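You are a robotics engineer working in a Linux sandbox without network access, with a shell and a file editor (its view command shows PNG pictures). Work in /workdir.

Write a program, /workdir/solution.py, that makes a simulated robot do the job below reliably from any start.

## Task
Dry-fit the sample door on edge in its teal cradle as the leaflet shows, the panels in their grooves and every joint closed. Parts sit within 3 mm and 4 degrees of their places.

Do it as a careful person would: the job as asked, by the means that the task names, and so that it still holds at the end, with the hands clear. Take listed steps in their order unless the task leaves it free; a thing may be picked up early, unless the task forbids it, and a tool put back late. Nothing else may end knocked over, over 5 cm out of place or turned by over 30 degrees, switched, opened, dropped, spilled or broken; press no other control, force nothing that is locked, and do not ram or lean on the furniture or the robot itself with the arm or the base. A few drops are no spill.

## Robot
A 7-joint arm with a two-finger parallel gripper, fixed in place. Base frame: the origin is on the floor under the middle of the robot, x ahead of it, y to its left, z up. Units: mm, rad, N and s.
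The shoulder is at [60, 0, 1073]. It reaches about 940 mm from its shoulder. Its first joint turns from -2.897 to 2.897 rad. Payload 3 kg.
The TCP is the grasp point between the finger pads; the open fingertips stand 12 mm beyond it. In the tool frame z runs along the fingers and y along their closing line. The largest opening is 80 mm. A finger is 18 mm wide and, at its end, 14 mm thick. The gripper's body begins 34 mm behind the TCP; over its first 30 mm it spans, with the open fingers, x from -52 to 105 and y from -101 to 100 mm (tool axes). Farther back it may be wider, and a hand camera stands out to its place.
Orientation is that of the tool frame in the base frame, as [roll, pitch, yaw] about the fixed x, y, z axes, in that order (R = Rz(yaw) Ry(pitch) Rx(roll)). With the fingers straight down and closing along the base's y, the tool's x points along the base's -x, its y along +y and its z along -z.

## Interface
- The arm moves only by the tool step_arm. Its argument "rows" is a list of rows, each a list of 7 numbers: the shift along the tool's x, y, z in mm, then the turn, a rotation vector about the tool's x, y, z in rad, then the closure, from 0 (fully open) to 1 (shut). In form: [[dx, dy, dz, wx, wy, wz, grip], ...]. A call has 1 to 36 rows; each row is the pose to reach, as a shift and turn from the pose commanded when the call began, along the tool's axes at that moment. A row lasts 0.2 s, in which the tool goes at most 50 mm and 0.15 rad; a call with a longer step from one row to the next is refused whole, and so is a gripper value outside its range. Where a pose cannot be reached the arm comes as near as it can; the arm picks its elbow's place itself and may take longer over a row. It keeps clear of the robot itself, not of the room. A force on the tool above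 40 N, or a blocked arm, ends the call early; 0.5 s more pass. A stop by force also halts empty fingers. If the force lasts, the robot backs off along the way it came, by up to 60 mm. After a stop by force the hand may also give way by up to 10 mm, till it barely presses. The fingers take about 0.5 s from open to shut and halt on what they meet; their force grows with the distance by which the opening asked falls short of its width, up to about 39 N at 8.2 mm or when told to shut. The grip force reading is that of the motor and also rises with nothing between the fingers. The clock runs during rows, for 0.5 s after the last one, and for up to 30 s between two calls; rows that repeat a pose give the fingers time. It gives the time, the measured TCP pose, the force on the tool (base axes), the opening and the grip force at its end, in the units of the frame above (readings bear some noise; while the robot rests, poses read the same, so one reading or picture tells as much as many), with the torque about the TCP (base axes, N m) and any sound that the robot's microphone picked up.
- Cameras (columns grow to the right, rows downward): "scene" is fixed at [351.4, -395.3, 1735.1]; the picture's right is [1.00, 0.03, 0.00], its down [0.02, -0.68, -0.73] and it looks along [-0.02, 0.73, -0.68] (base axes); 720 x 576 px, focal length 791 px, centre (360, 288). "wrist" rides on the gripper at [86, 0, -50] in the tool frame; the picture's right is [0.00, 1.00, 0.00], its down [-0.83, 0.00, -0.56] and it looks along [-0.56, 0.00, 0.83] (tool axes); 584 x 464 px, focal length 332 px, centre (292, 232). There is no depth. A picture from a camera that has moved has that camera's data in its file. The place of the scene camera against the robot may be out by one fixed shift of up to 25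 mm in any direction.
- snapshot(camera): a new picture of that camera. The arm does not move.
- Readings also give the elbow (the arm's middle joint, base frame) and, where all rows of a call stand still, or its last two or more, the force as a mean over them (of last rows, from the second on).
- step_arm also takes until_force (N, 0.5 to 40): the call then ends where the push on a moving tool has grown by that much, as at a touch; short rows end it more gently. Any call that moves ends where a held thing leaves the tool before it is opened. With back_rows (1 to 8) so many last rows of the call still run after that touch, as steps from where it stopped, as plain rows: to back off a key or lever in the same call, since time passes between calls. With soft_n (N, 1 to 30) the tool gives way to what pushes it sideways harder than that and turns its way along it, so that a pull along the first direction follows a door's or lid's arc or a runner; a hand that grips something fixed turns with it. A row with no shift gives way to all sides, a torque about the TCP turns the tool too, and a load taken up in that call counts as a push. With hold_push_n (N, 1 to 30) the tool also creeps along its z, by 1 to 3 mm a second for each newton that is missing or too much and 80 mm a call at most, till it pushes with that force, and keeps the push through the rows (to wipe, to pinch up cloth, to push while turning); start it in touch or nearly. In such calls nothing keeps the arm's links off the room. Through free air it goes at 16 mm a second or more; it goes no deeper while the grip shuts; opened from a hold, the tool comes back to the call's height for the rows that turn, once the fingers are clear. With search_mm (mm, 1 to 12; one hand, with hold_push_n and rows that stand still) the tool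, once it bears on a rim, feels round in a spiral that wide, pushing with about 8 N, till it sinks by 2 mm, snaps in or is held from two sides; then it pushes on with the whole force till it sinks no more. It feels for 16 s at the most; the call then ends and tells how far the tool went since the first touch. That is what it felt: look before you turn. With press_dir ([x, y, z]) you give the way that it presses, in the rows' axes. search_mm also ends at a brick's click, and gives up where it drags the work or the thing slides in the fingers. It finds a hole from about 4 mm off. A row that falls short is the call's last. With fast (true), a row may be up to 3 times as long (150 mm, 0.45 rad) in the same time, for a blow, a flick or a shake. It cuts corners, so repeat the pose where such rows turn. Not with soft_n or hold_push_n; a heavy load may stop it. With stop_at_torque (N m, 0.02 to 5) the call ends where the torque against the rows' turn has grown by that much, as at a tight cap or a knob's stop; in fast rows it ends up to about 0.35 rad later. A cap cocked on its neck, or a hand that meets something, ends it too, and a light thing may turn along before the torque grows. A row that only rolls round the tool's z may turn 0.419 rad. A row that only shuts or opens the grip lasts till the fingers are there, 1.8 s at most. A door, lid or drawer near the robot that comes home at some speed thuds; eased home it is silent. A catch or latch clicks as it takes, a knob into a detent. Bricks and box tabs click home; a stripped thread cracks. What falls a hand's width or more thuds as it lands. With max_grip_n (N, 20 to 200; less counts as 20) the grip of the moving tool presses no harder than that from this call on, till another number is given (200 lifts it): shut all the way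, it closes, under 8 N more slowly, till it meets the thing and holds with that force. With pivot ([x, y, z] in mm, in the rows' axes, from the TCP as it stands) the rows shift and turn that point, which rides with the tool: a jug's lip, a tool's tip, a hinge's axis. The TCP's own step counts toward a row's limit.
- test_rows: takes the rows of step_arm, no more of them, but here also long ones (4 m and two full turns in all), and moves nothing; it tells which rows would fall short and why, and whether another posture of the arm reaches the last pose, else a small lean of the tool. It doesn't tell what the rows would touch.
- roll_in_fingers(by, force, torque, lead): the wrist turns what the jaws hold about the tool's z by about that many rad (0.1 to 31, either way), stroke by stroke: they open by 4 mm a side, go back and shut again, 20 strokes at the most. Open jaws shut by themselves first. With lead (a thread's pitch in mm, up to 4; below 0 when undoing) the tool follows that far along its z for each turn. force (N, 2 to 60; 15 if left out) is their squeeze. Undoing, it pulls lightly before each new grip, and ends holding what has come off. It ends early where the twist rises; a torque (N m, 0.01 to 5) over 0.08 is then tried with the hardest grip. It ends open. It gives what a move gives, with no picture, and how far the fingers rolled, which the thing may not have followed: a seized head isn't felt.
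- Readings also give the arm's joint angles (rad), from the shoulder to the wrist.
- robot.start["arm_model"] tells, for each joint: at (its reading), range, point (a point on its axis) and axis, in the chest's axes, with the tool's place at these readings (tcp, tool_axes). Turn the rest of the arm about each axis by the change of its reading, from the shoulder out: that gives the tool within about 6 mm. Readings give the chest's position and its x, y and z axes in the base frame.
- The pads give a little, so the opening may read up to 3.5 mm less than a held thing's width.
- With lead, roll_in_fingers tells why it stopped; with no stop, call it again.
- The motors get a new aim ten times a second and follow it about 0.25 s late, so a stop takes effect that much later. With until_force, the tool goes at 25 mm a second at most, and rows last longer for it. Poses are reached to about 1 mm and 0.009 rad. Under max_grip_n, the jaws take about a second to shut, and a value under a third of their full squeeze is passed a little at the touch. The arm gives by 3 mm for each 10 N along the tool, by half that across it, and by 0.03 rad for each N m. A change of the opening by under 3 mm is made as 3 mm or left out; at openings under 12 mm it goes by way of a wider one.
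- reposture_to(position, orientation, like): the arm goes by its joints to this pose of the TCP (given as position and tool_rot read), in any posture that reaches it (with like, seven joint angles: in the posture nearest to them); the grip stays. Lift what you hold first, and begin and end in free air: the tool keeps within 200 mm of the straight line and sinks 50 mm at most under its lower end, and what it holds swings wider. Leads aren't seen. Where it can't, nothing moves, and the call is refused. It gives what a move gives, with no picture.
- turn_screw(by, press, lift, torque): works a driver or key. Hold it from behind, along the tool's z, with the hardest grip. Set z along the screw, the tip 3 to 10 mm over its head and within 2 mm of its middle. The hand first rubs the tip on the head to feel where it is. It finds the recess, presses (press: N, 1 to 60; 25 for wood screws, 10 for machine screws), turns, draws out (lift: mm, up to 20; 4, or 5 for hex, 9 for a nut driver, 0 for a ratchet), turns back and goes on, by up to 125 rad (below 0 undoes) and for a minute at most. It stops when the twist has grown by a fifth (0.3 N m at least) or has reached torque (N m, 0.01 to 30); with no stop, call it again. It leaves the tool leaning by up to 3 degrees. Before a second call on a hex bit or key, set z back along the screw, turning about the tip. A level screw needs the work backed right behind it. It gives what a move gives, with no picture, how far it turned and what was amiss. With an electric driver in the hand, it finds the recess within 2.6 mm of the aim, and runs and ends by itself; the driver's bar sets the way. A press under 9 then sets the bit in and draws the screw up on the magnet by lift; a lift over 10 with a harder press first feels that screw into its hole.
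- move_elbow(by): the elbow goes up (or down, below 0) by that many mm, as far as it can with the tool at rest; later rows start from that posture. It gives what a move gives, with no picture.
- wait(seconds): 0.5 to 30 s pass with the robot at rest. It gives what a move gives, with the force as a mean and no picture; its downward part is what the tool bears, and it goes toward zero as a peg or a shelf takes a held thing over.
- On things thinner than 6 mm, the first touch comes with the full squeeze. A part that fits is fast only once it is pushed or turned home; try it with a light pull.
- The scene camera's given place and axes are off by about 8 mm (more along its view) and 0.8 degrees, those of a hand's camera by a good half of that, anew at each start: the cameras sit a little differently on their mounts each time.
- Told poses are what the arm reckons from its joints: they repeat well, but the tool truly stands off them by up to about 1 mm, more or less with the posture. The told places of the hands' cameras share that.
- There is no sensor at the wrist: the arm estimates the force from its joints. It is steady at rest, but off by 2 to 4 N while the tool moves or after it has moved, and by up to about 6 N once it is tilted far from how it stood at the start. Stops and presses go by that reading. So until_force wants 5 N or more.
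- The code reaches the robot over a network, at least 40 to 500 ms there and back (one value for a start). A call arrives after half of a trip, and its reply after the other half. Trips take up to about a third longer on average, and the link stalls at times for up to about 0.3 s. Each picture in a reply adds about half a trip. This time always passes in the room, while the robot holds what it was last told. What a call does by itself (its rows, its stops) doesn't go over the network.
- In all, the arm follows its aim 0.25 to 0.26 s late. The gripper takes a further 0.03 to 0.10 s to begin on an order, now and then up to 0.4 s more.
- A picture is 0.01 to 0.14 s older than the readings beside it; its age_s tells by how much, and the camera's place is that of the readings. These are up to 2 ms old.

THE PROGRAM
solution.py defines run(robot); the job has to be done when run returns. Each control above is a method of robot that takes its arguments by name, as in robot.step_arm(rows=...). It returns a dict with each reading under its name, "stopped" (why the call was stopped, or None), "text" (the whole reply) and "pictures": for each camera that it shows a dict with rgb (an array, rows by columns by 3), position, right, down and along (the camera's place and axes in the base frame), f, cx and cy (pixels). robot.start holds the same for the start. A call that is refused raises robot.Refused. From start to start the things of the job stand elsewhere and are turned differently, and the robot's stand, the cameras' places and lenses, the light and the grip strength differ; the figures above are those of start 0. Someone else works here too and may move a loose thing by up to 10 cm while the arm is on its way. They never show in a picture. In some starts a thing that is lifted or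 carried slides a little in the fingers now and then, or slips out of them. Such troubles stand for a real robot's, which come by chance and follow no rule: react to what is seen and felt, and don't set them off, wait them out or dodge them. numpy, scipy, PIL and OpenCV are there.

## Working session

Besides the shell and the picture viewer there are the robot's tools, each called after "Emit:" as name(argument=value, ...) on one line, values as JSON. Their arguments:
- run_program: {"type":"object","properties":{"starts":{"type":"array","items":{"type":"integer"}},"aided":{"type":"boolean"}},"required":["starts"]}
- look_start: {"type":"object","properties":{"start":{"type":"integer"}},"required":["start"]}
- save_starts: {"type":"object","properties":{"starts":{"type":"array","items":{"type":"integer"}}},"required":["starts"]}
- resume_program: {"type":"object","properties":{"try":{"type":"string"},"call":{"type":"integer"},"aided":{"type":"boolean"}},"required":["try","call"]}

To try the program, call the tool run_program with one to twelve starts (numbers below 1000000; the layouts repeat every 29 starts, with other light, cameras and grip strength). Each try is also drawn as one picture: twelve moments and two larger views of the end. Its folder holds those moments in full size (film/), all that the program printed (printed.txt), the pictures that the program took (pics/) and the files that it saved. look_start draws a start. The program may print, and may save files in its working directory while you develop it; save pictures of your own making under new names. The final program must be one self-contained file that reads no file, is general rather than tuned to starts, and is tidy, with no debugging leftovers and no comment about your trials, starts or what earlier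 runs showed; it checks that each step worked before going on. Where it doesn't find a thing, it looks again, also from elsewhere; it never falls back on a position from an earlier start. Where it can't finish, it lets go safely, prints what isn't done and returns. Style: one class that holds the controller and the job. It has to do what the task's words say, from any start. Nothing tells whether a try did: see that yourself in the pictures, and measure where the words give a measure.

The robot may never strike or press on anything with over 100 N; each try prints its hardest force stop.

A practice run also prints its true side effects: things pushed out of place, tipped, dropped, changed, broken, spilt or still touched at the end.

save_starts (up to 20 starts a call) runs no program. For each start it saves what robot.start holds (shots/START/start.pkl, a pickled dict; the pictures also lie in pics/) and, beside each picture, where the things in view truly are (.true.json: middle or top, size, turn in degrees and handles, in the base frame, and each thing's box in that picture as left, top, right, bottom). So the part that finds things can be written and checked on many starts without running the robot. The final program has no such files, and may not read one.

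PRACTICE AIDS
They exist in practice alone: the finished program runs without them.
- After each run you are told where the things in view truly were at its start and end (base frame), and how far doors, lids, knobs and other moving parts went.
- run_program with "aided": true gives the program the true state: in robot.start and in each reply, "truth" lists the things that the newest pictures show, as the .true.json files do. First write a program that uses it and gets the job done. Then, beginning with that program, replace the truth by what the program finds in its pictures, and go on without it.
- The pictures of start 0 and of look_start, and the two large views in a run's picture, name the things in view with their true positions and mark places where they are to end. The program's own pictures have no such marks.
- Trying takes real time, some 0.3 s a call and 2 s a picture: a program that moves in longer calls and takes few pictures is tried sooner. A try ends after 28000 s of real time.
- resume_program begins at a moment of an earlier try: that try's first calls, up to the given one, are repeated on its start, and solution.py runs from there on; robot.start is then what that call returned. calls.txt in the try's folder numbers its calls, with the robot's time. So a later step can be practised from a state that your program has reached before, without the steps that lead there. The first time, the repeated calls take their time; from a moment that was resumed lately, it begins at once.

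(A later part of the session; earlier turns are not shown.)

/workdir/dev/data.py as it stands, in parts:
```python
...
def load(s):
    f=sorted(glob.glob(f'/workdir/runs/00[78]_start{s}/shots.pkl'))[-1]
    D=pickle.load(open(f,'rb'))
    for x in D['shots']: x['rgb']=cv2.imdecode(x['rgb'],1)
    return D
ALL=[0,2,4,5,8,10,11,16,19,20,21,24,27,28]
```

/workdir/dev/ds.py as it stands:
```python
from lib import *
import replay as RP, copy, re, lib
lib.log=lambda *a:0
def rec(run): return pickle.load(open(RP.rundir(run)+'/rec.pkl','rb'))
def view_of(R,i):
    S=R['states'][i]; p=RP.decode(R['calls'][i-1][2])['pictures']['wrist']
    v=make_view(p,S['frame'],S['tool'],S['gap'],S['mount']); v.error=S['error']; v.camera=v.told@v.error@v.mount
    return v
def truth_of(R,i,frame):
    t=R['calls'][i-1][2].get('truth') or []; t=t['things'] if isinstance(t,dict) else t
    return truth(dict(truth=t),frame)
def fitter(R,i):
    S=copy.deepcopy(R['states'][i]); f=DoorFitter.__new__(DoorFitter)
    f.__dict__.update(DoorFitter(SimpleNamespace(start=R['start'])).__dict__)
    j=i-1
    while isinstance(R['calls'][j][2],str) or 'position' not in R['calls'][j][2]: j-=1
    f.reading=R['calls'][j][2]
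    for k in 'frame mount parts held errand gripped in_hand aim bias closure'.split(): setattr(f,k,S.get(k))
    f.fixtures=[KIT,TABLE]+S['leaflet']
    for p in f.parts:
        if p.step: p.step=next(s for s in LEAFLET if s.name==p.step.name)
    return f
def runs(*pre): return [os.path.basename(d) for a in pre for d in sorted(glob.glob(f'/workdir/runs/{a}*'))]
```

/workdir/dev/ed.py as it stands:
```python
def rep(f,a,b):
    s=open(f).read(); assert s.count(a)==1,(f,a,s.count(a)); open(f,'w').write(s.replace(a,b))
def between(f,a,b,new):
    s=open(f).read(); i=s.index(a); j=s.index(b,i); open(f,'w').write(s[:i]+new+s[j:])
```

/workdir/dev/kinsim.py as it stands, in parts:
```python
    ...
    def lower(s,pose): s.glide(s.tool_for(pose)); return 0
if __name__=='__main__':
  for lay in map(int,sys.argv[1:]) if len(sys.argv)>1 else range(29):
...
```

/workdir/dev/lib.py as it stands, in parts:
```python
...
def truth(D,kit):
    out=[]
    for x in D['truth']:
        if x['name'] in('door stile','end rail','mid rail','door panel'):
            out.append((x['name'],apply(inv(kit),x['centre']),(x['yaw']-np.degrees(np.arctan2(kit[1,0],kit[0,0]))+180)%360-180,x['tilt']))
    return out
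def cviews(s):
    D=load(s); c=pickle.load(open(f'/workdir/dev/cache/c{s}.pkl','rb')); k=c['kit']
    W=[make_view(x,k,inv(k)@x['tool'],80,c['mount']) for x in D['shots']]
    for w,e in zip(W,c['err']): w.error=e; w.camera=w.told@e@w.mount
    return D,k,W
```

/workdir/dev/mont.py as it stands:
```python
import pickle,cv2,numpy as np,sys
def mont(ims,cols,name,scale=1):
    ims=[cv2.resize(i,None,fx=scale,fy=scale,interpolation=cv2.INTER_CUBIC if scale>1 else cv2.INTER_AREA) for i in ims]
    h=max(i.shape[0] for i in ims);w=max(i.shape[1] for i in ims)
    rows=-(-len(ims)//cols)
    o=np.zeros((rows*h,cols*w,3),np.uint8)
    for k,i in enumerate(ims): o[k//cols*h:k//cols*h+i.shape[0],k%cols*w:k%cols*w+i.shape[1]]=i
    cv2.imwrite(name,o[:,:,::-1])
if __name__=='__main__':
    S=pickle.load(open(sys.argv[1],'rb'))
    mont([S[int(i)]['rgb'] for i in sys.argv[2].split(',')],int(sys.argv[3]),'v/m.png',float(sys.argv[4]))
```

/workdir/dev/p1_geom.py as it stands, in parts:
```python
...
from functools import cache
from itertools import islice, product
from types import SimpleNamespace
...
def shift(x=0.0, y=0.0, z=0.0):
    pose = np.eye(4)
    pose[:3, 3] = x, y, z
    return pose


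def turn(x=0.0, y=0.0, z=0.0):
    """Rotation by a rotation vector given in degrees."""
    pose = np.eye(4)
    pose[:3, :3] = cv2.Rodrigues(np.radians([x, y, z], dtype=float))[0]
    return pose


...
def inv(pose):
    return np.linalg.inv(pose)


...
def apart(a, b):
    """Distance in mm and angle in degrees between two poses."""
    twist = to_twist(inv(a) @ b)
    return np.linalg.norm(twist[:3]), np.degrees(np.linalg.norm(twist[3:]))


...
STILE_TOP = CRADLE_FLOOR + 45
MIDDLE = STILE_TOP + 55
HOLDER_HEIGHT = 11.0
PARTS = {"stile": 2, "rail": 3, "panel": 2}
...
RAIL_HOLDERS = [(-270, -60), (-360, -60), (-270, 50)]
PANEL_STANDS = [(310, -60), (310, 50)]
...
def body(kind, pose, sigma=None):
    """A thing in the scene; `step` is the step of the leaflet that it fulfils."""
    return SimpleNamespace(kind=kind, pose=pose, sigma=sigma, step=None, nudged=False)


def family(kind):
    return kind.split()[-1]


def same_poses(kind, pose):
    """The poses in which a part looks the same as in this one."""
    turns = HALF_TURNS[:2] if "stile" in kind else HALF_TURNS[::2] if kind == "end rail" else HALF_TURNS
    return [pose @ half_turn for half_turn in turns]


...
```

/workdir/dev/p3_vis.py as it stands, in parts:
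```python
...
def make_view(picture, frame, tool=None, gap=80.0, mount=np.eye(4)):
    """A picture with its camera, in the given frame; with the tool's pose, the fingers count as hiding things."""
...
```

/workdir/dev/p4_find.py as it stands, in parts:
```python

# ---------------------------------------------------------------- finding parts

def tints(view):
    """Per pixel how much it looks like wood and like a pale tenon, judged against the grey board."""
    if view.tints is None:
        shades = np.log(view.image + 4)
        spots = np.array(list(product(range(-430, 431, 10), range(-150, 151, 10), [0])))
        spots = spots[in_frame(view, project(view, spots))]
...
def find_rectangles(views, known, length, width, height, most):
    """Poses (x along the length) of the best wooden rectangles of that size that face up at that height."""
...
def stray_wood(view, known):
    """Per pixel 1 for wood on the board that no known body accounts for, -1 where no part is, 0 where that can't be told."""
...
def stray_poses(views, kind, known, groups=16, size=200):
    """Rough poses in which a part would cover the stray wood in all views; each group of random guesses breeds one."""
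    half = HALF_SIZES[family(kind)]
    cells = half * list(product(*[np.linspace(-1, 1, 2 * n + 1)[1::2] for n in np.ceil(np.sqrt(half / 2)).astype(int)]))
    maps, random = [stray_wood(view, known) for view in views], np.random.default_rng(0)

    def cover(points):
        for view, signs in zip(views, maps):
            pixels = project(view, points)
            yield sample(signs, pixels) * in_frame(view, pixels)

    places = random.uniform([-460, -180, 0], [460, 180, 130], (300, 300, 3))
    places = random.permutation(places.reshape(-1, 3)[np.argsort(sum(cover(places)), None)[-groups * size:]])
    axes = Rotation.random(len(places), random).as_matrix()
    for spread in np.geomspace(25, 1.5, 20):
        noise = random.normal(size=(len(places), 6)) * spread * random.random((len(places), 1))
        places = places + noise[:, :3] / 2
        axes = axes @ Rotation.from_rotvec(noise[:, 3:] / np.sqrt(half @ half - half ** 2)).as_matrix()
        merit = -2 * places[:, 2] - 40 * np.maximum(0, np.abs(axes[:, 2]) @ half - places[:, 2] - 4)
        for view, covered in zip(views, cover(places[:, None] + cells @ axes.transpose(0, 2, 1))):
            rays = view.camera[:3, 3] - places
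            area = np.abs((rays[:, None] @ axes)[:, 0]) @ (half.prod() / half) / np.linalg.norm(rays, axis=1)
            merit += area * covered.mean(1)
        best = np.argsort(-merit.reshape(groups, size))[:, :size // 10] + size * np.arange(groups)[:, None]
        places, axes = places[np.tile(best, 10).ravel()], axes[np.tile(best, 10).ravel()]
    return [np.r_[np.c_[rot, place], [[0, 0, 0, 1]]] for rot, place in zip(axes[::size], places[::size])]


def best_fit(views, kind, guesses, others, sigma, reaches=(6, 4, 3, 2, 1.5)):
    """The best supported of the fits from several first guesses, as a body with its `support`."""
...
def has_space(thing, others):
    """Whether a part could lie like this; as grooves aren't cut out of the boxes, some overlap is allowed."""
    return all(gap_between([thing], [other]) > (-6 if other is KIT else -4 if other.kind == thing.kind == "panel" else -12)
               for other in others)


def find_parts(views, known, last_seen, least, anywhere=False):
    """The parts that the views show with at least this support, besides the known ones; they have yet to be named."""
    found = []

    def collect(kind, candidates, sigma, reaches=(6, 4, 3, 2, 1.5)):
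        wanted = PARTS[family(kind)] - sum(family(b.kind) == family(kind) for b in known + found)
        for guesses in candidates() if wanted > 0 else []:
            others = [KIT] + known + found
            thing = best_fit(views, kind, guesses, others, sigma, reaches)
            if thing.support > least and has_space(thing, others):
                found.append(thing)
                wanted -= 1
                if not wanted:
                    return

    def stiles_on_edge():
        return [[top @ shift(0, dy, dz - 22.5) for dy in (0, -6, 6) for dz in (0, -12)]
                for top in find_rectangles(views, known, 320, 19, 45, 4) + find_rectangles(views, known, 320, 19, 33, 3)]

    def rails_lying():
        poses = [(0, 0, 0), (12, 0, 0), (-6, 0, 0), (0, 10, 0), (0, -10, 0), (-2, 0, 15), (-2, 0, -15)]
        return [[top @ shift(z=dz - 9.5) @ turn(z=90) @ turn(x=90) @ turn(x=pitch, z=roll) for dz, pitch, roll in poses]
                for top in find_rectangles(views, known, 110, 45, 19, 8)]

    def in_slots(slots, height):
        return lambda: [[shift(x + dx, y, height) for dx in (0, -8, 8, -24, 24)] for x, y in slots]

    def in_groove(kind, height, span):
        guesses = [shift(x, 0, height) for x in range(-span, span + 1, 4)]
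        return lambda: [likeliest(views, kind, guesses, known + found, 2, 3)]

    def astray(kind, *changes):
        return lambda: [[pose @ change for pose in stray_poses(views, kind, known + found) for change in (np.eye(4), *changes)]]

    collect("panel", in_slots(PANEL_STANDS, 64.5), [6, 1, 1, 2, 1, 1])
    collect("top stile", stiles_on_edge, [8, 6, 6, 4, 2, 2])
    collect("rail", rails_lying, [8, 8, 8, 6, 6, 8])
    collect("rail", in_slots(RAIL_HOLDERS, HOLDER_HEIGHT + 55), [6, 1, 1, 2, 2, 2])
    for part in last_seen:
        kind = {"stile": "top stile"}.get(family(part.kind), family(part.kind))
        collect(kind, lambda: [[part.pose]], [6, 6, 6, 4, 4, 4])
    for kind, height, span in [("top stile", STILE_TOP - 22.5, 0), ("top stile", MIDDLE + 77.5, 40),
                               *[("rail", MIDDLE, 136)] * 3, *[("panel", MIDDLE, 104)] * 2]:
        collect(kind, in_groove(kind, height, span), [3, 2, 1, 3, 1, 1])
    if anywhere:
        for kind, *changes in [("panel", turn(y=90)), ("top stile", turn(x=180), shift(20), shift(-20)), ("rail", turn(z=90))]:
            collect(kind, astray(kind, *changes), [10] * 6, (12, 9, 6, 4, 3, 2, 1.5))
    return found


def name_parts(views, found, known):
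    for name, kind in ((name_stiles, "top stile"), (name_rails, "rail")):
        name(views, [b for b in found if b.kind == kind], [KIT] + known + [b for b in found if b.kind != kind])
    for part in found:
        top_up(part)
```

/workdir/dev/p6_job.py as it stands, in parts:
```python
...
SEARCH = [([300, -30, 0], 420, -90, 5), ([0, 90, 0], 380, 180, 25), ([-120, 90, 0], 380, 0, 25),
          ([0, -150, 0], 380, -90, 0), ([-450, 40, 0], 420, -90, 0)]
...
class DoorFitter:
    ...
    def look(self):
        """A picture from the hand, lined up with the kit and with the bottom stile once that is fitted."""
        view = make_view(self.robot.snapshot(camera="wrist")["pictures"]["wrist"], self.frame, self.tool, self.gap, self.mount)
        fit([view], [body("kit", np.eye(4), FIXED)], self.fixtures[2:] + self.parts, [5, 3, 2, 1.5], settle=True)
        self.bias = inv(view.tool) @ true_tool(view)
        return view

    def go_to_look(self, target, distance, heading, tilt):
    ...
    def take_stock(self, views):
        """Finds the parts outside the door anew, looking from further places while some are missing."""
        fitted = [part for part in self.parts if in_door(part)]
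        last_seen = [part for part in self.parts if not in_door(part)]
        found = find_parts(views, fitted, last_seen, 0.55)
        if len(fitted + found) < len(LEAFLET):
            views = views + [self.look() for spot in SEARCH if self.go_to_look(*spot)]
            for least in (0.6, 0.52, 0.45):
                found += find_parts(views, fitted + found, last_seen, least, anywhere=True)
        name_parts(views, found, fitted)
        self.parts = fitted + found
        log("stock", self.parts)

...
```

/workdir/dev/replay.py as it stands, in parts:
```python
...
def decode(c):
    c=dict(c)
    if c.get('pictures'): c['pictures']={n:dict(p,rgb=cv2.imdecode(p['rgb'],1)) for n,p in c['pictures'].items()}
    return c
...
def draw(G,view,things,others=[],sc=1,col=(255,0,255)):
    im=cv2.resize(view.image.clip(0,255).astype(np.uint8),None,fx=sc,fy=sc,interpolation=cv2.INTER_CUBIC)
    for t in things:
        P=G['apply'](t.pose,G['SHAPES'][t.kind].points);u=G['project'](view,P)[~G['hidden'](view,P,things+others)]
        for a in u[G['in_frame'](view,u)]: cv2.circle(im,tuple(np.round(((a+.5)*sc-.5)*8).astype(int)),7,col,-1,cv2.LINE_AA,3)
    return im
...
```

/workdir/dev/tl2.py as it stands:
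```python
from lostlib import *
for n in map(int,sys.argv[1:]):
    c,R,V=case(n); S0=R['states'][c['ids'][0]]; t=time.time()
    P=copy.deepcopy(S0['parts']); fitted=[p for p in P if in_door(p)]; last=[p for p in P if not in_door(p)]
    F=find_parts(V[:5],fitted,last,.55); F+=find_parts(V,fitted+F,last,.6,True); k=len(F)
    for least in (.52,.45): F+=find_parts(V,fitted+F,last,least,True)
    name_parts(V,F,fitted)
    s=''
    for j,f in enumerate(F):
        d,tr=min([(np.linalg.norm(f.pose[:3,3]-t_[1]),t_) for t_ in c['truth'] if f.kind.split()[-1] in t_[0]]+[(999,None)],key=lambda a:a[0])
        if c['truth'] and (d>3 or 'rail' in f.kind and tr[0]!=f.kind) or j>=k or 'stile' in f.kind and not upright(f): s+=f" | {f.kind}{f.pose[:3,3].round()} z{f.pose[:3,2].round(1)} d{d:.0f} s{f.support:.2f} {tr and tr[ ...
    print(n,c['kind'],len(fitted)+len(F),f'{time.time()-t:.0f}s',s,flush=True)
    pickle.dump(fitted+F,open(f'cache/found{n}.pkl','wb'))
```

View /workdir/v/m.png

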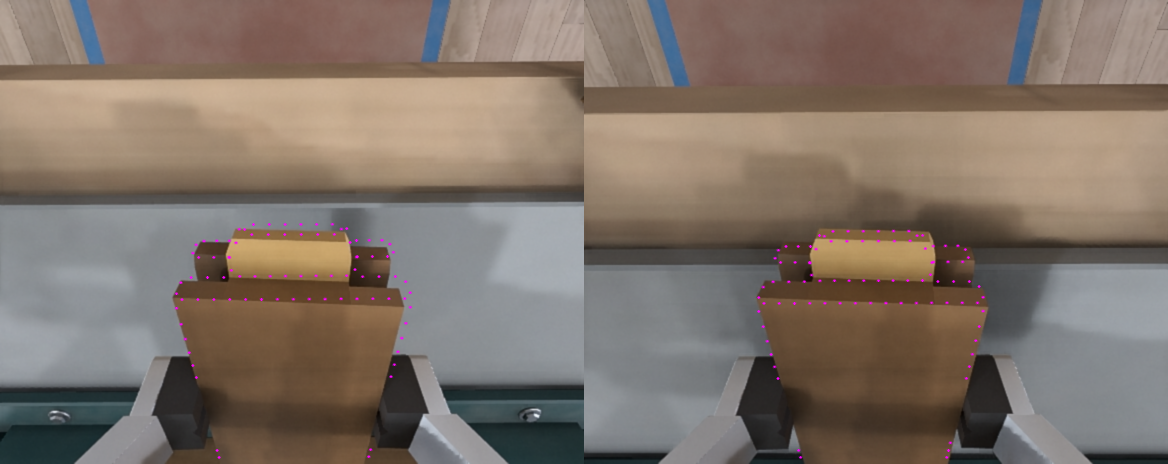

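```bash
cd /workdir/dev; mkdir -p bak1; cp p[0-9]_*.py kinsim.py bak1/; python - <<'P'
from ed import *
f='p4_find.py'
rep(f,'''    maps, random = [stray_wood(view, known) for view in views], np.random.default_rng(0)
''','''    maps = [stray_wood(view, known) for view in views]
''')
s=open(f).read()
s=s.replace('random.uniform(','RANDOM.uniform(').replace('random.permutation(','RANDOM.permutation(').replace('len(places), random)','len(places), RANDOM)').replace('random.normal(','RANDOM.normal(').replace('* random.random(','* RANDOM.random(')
s=s.replace('''finding parts

def tints''','''finding parts

RANDOM = np.random.default_rng(0)
SURE = 0.72             # a fit with this support needs no rivals


def tints''')
open(f,'w').write(s)
between(f,'def find_parts','    def stiles_on_edge','''def find_parts(views, known, last_seen, least, anywhere=False):
    """The parts that the views show with at least this support, besides the known ones; they have yet to be named."""
    found, doubtful = [], []

    def wanted(kind):
        return sum(family(b.kind) == family(kind) for b in known + found) < PARTS[family(kind)]

    def accept(thing):
        if wanted(thing.kind) and has_space(thing, [KIT] + known + found):
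            found.append(thing)

    def collect(kind, candidates, sigma, reaches=(6, 4, 3, 2, 1.5)):
        for guesses in takewhile(lambda _: wanted(kind), candidates() if wanted(kind) else []):
            thing = best_fit(views, kind, guesses, [KIT] + known + found, sigma, reaches)
            (accept if thing.support > SURE else doubtful.append)(thing)

''')
rep(f,'''    def rails_lying():''','''    def stiles_lying():
        return [[top @ shift(z=dz - 9.5) @ turn(x=90 * side + roll) for side in (-1, 1) for dz, roll in ((0, 0), (6, 15), (6, -15))]
                for top in find_rectangles(views, known, 320, 45, 19, 3)]

    def rails_lying():''')
between(f,'    collect("panel", in_slots','def name_parts','''    for part in last_seen:
        kind = {"stile": "top stile"}.get(family(part.kind), family(part.kind))
        collect(kind, lambda: [[part.pose @ turn(x=180 * (part.kind == "bottom stile"))]], [6, 6, 6, 4, 4, 4])
    collect("panel", in_slots(PANEL_STANDS, 64.5), [6, 1, 1, 2, 1, 1])
    collect("top stile", stiles_on_edge, [8, 6, 6, 4, 2, 2])
    collect("top stile", stiles_lying, [8, 6, 6, 8, 2, 2])
    collect("rail", rails_lying, [8, 8, 8, 6, 6, 8])
    collect("rail", in_slots(RAIL_HOLDERS, HOLDER_HEIGHT + 55), [6, 1, 1, 2, 2, 2])
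    for kind, height, span in [("top stile", STILE_TOP - 22.5, 0), ("top stile", MIDDLE + 77.5, 40),
                               *[("rail", MIDDLE, 136)] * 3, *[("panel", MIDDLE, 104)] * 2]:
        collect(kind, in_groove(kind, height, span), [3, 2, 1, 3, 1, 1])
    if anywhere:
        for kind, *changes in [("top stile", turn(x=180), shift(20), shift(-20)), ("panel", turn(y=90)), ("rail", turn(z=90))]:
            collect(kind, astray(kind, *changes), [10] * 6, (12, 9, 6, 4, 3, 2, 1.5))
    for thing in sorted(doubtful, key=lambda thing: -thing.support):
        if thing.support > least:
            accept(thing)
    return found


''')
rep('p1_geom.py','from itertools import islice, product','from itertools import islice, product, takewhile')
rep('p6_job.py','''            views = views + [self.look() for spot in SEARCH if self.go_to_look(*spot)]
''','''            views, found = views + [self.look() for spot in SEARCH if self.go_to_look(*spot)], []
''')
rep('tl2.py',"F=find_parts(V[:5],fitted,last,.55); F+=find_parts(V,fitted+F,last,.6,True); k=len(F)","F=find_parts(V[:5],fitted,last,.55); k=len(F)\n    if len(F+fitted)<7: F=find_parts(V,fitted,last,.6,True)")
P
cat > t5.py <<'P'
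from lib import *
def tpose(t): return shift(*t[1])@turn(z=t[2])@turn(x=t[3])
for s in ALL[int(sys.argv[1])::int(sys.argv[2])]:
    D,k,W=cviews(s); T=truth(D,k); t0=time.time()
    V=W[:5]
    F=find_parts(V,[],[],.55); n=len(F)
    if n<7:
        F=[]
        for least in (.6,.52,.45): F+=find_parts(V,F,[],least,True)
    name_parts(V,F,[])
    o=''
    for b in F:
        t=min(T,key=lambda t:np.linalg.norm(t[1]-b.pose[:3,3])); e=inv(tpose(t))@b.pose
        ok=(t[0]==b.kind and (b.kind=='mid rail' or e[0,0]>0)) if 'rail' in b.kind else 'stile' not in b.kind or (t[3]==180)==(b.kind=='top stile')
        d=np.linalg.norm(e[:3,3])
        if not ok or d>1.5 or b.support<.62: o+=f' {b.kind[:3]}{"" if ok else "!!!"} {b.support:.2f}/{d:.1f}'
    print(s,n,len(F),o,round(time.time()-t0),end=' | ',flush=True)
P
(timeout 570 python t5.py 0 2 > s1.txt &  timeout 570 python t5.py 1 2 > s2.txt; wait); cat s1.txt; echo; cat s2.txt
```

```text
0 7 7  7 | 4 7 7  pan 0.73/1.7 top 0.86/1.8 10 | 8 7 7  top 0.89/1.9 end 0.66/1.9 10 | 11 7 7  pan 0.76/1.5 10 | 19 7 7  top 0.87/2.1 end 0.65/4.5 8 | 21 7 7  pan 0.75/1.8 13 | 27 7 7  pan 0.77/1.6 pan 0.66/1.6 9 | 
2 7 7  end 0.62/1.2 10 | 5 7 7  top 0.86/1.6 pan 0.70/1.8 8 | 10 7 7  pan 0.76/2.2 top 0.84/2.0 11 | 16 7 7  10 | 20 7 7  pan 0.75/1.8 top 0.82/1.6 pan 0.70/1.5 end 0.66/1.7 end 0.58/2.0 13 | 24 7 7  top 0.80/2.5 pan 0.67/2.7 pan 0.62/2.0 9 | 28 7 7  pan 0.76/1.8 pan 0.79/1.8 top 0.87/1.5 end 0.74/1.6 6 | 
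```

```bash
cd /workdir/dev; cat > mkinit.py <<'P'
from ds import *
for run in runs('014','016','017','019'):
    R=rec(run)
    if not R.get('states'): print(run,'no states'); continue
    i0=min(R['states']); S=R['states'][i0]
    snaps=[]; last=R['start']; tr={}
    for n,k,r in R['calls'][:i0-1]:
        if isinstance(r,str): continue
        if 'position' in r: last=r
        if n=='snapshot' and k['camera']=='wrist' and len(snaps)<5:
            tool=shift(*last['position']); tool[:3,:3]=Rotation.from_euler('xyz',last['tool_rot']).as_matrix()
            snaps.append((r,inv(S['frame'])@tool))
    pickle.dump(dict(snaps=snaps,frame=S['frame'],mount=S['mount'],parts=S['parts']),open(f'cache/init_{run}.pkl','wb'))
P
python mkinit.py | tr '\n' ' '
cat > t6.py <<'P'
from ds import *
def iviews(fn):
    D=pickle.load(open(fn,'rb')); V=[make_view(RP.decode(r)['pictures']['wrist'],D['frame'],t,80,D['mount']) for r,t in D['snaps']]
    for w in V: fit([w],[body('kit',np.eye(4),FIXED)],[],[5,3,2,1.5],True)
    return D,V
if __name__=='__main__':
  for fn in sorted(glob.glob('cache/init_*'))[int(sys.argv[1])::int(sys.argv[2])]:
    D,V=iviews(fn); t0=time.time()
    F=find_parts(V,[],[],.55); n=len(F)
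    if n<7:
        F=[]
        for least in (.6,.52,.45): F+=find_parts(V,F,[],least,True)
    name_parts(V,F,[]); o=''
    for b in F:
        p=min(D['parts'],key=lambda p:np.linalg.norm(p.pose[:3,3]-b.pose[:3,3])); d,a=min((apart(q,b.pose) for q in same_poses(p.kind,p.pose)),key=lambda x:x[1])
        if p.kind!=b.kind or d>1.5 or a>2.5 or b.support<.58: o+=f' {b.kind[:3]}{"" if p.kind==b.kind else "!!!"} {b.support:.2f}({p.support:.2f})/{d:.1f}/{a:.0f}'
    print(fn[11:-4].replace('_start','_'),n,len(F),o,round(time.time()-t0),end=' | ',flush=True)
P
(timeout 540 python t6.py 0 2 > s1.txt &  timeout 540 python t6.py 1 2 > s2.txt; wait); cat s1.txt; echo; cat s2.txt
```

```text
014_start1 no states 014_start11 no states 014_start20 no states 014_start24 no states 014_start26 no states 014_start6 no states 014_start7 no states 014_start8 no states 016_1 7 7  pan 0.56(0.56)/0.0/0 9 | 016_13 7 7  5 | 016_15 7 7  9 | 016_18 7 7  13 | 016_26 7 7  6 | 016_7 7 7  6 | 017_10 7 7  8 | 017_19 6 7  end!!! 0.79(0.68)/70.2/59 25 | 017_20 7 7  11 | 017_23 7 7  5 | 017_4 7 7  8 | 017_6 7 7  5 | 019_100 7 7  6 | 019_102 7 7  8 | 019_104 7 7  12 | 019_106 7 7  10 | 019_108 7 7  pan 0.57(0.57)/0.0/0 13 | 019_110 7 7  6 | 
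016_12 7 7  9 | 016_14 7 7  8 | 016_17 7 7  9 | 016_24 7 7  12 | 016_3 7 7  8 | 016_9 7 7  8 | 017_16 7 7  9 | 017_2 7 7  8 | 017_22 7 7  5 | 017_25 7 7  5 | 017_5 7 7  end 0.62(0.55)/3.4/9 8 | 017_8 7 7  8 | 019_101 7 7  8 | 019_103 7 7  5 | 019_105 7 7  7 | 019_107 7 7  11 | 019_109 7 7  pan 0.57(0.57)/0.0/0 8 | 019_111 7 7  9 | 
```

```bash
cd /workdir/dev; head -4 ../runs/017_start19/log.txt | cut -c1-250; python - <<'P'
from t6 import *
from mont import mont
D,V=iviews('cache/init_017_start19.pkl')
F=[]
for least in (.6,.52,.45): F+=find_parts(V,F,[],least,True)
print([(f.kind,f.pose[:3,3].round(),round(f.support,2)) for f in F])
mont([draw(v,F,[KIT]) for v in V[:4]],2,'/workdir/v/m.png',1.0)
P
```

```text
10 kit [0.73 5548] [6.4 8.8 4.6 -0.06 0.05 -0.24] lea[-13 176 -11]0.77
21 stock [pan[310 -60 65]0.79 pan[311 50 64]0.79 top[0 111 21]0.87 bot[-29 -148 23]0.79 end[-300 127 11]0.78 mid[-389 -135 10]0.68 end[-392 -64 17]0.48]
21 STEP bottom stile
21 pick bottom stile 0 41 [-29 -148.1 22.7] [0 0 4.5 180 0 0]
[('panel', array([310., -60.,  65.]), np.float64(0.79)), ('panel', array([311.,  50.,  64.]), np.float64(0.79)), ('top stile', array([  0., 111.,  21.]), np.float64(0.87)), ('top stile', array([ -29., -148.,   23.]), np.float64(0.79)), ('rail', array([-300.,  127.,   11.]), np.float64(0.78)), ('rail', array([-389., -135.,   10.]), np.float64(0.68)), ('rail', array([-392.,  -67.,   24.]), np.float64(0.79))]
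```

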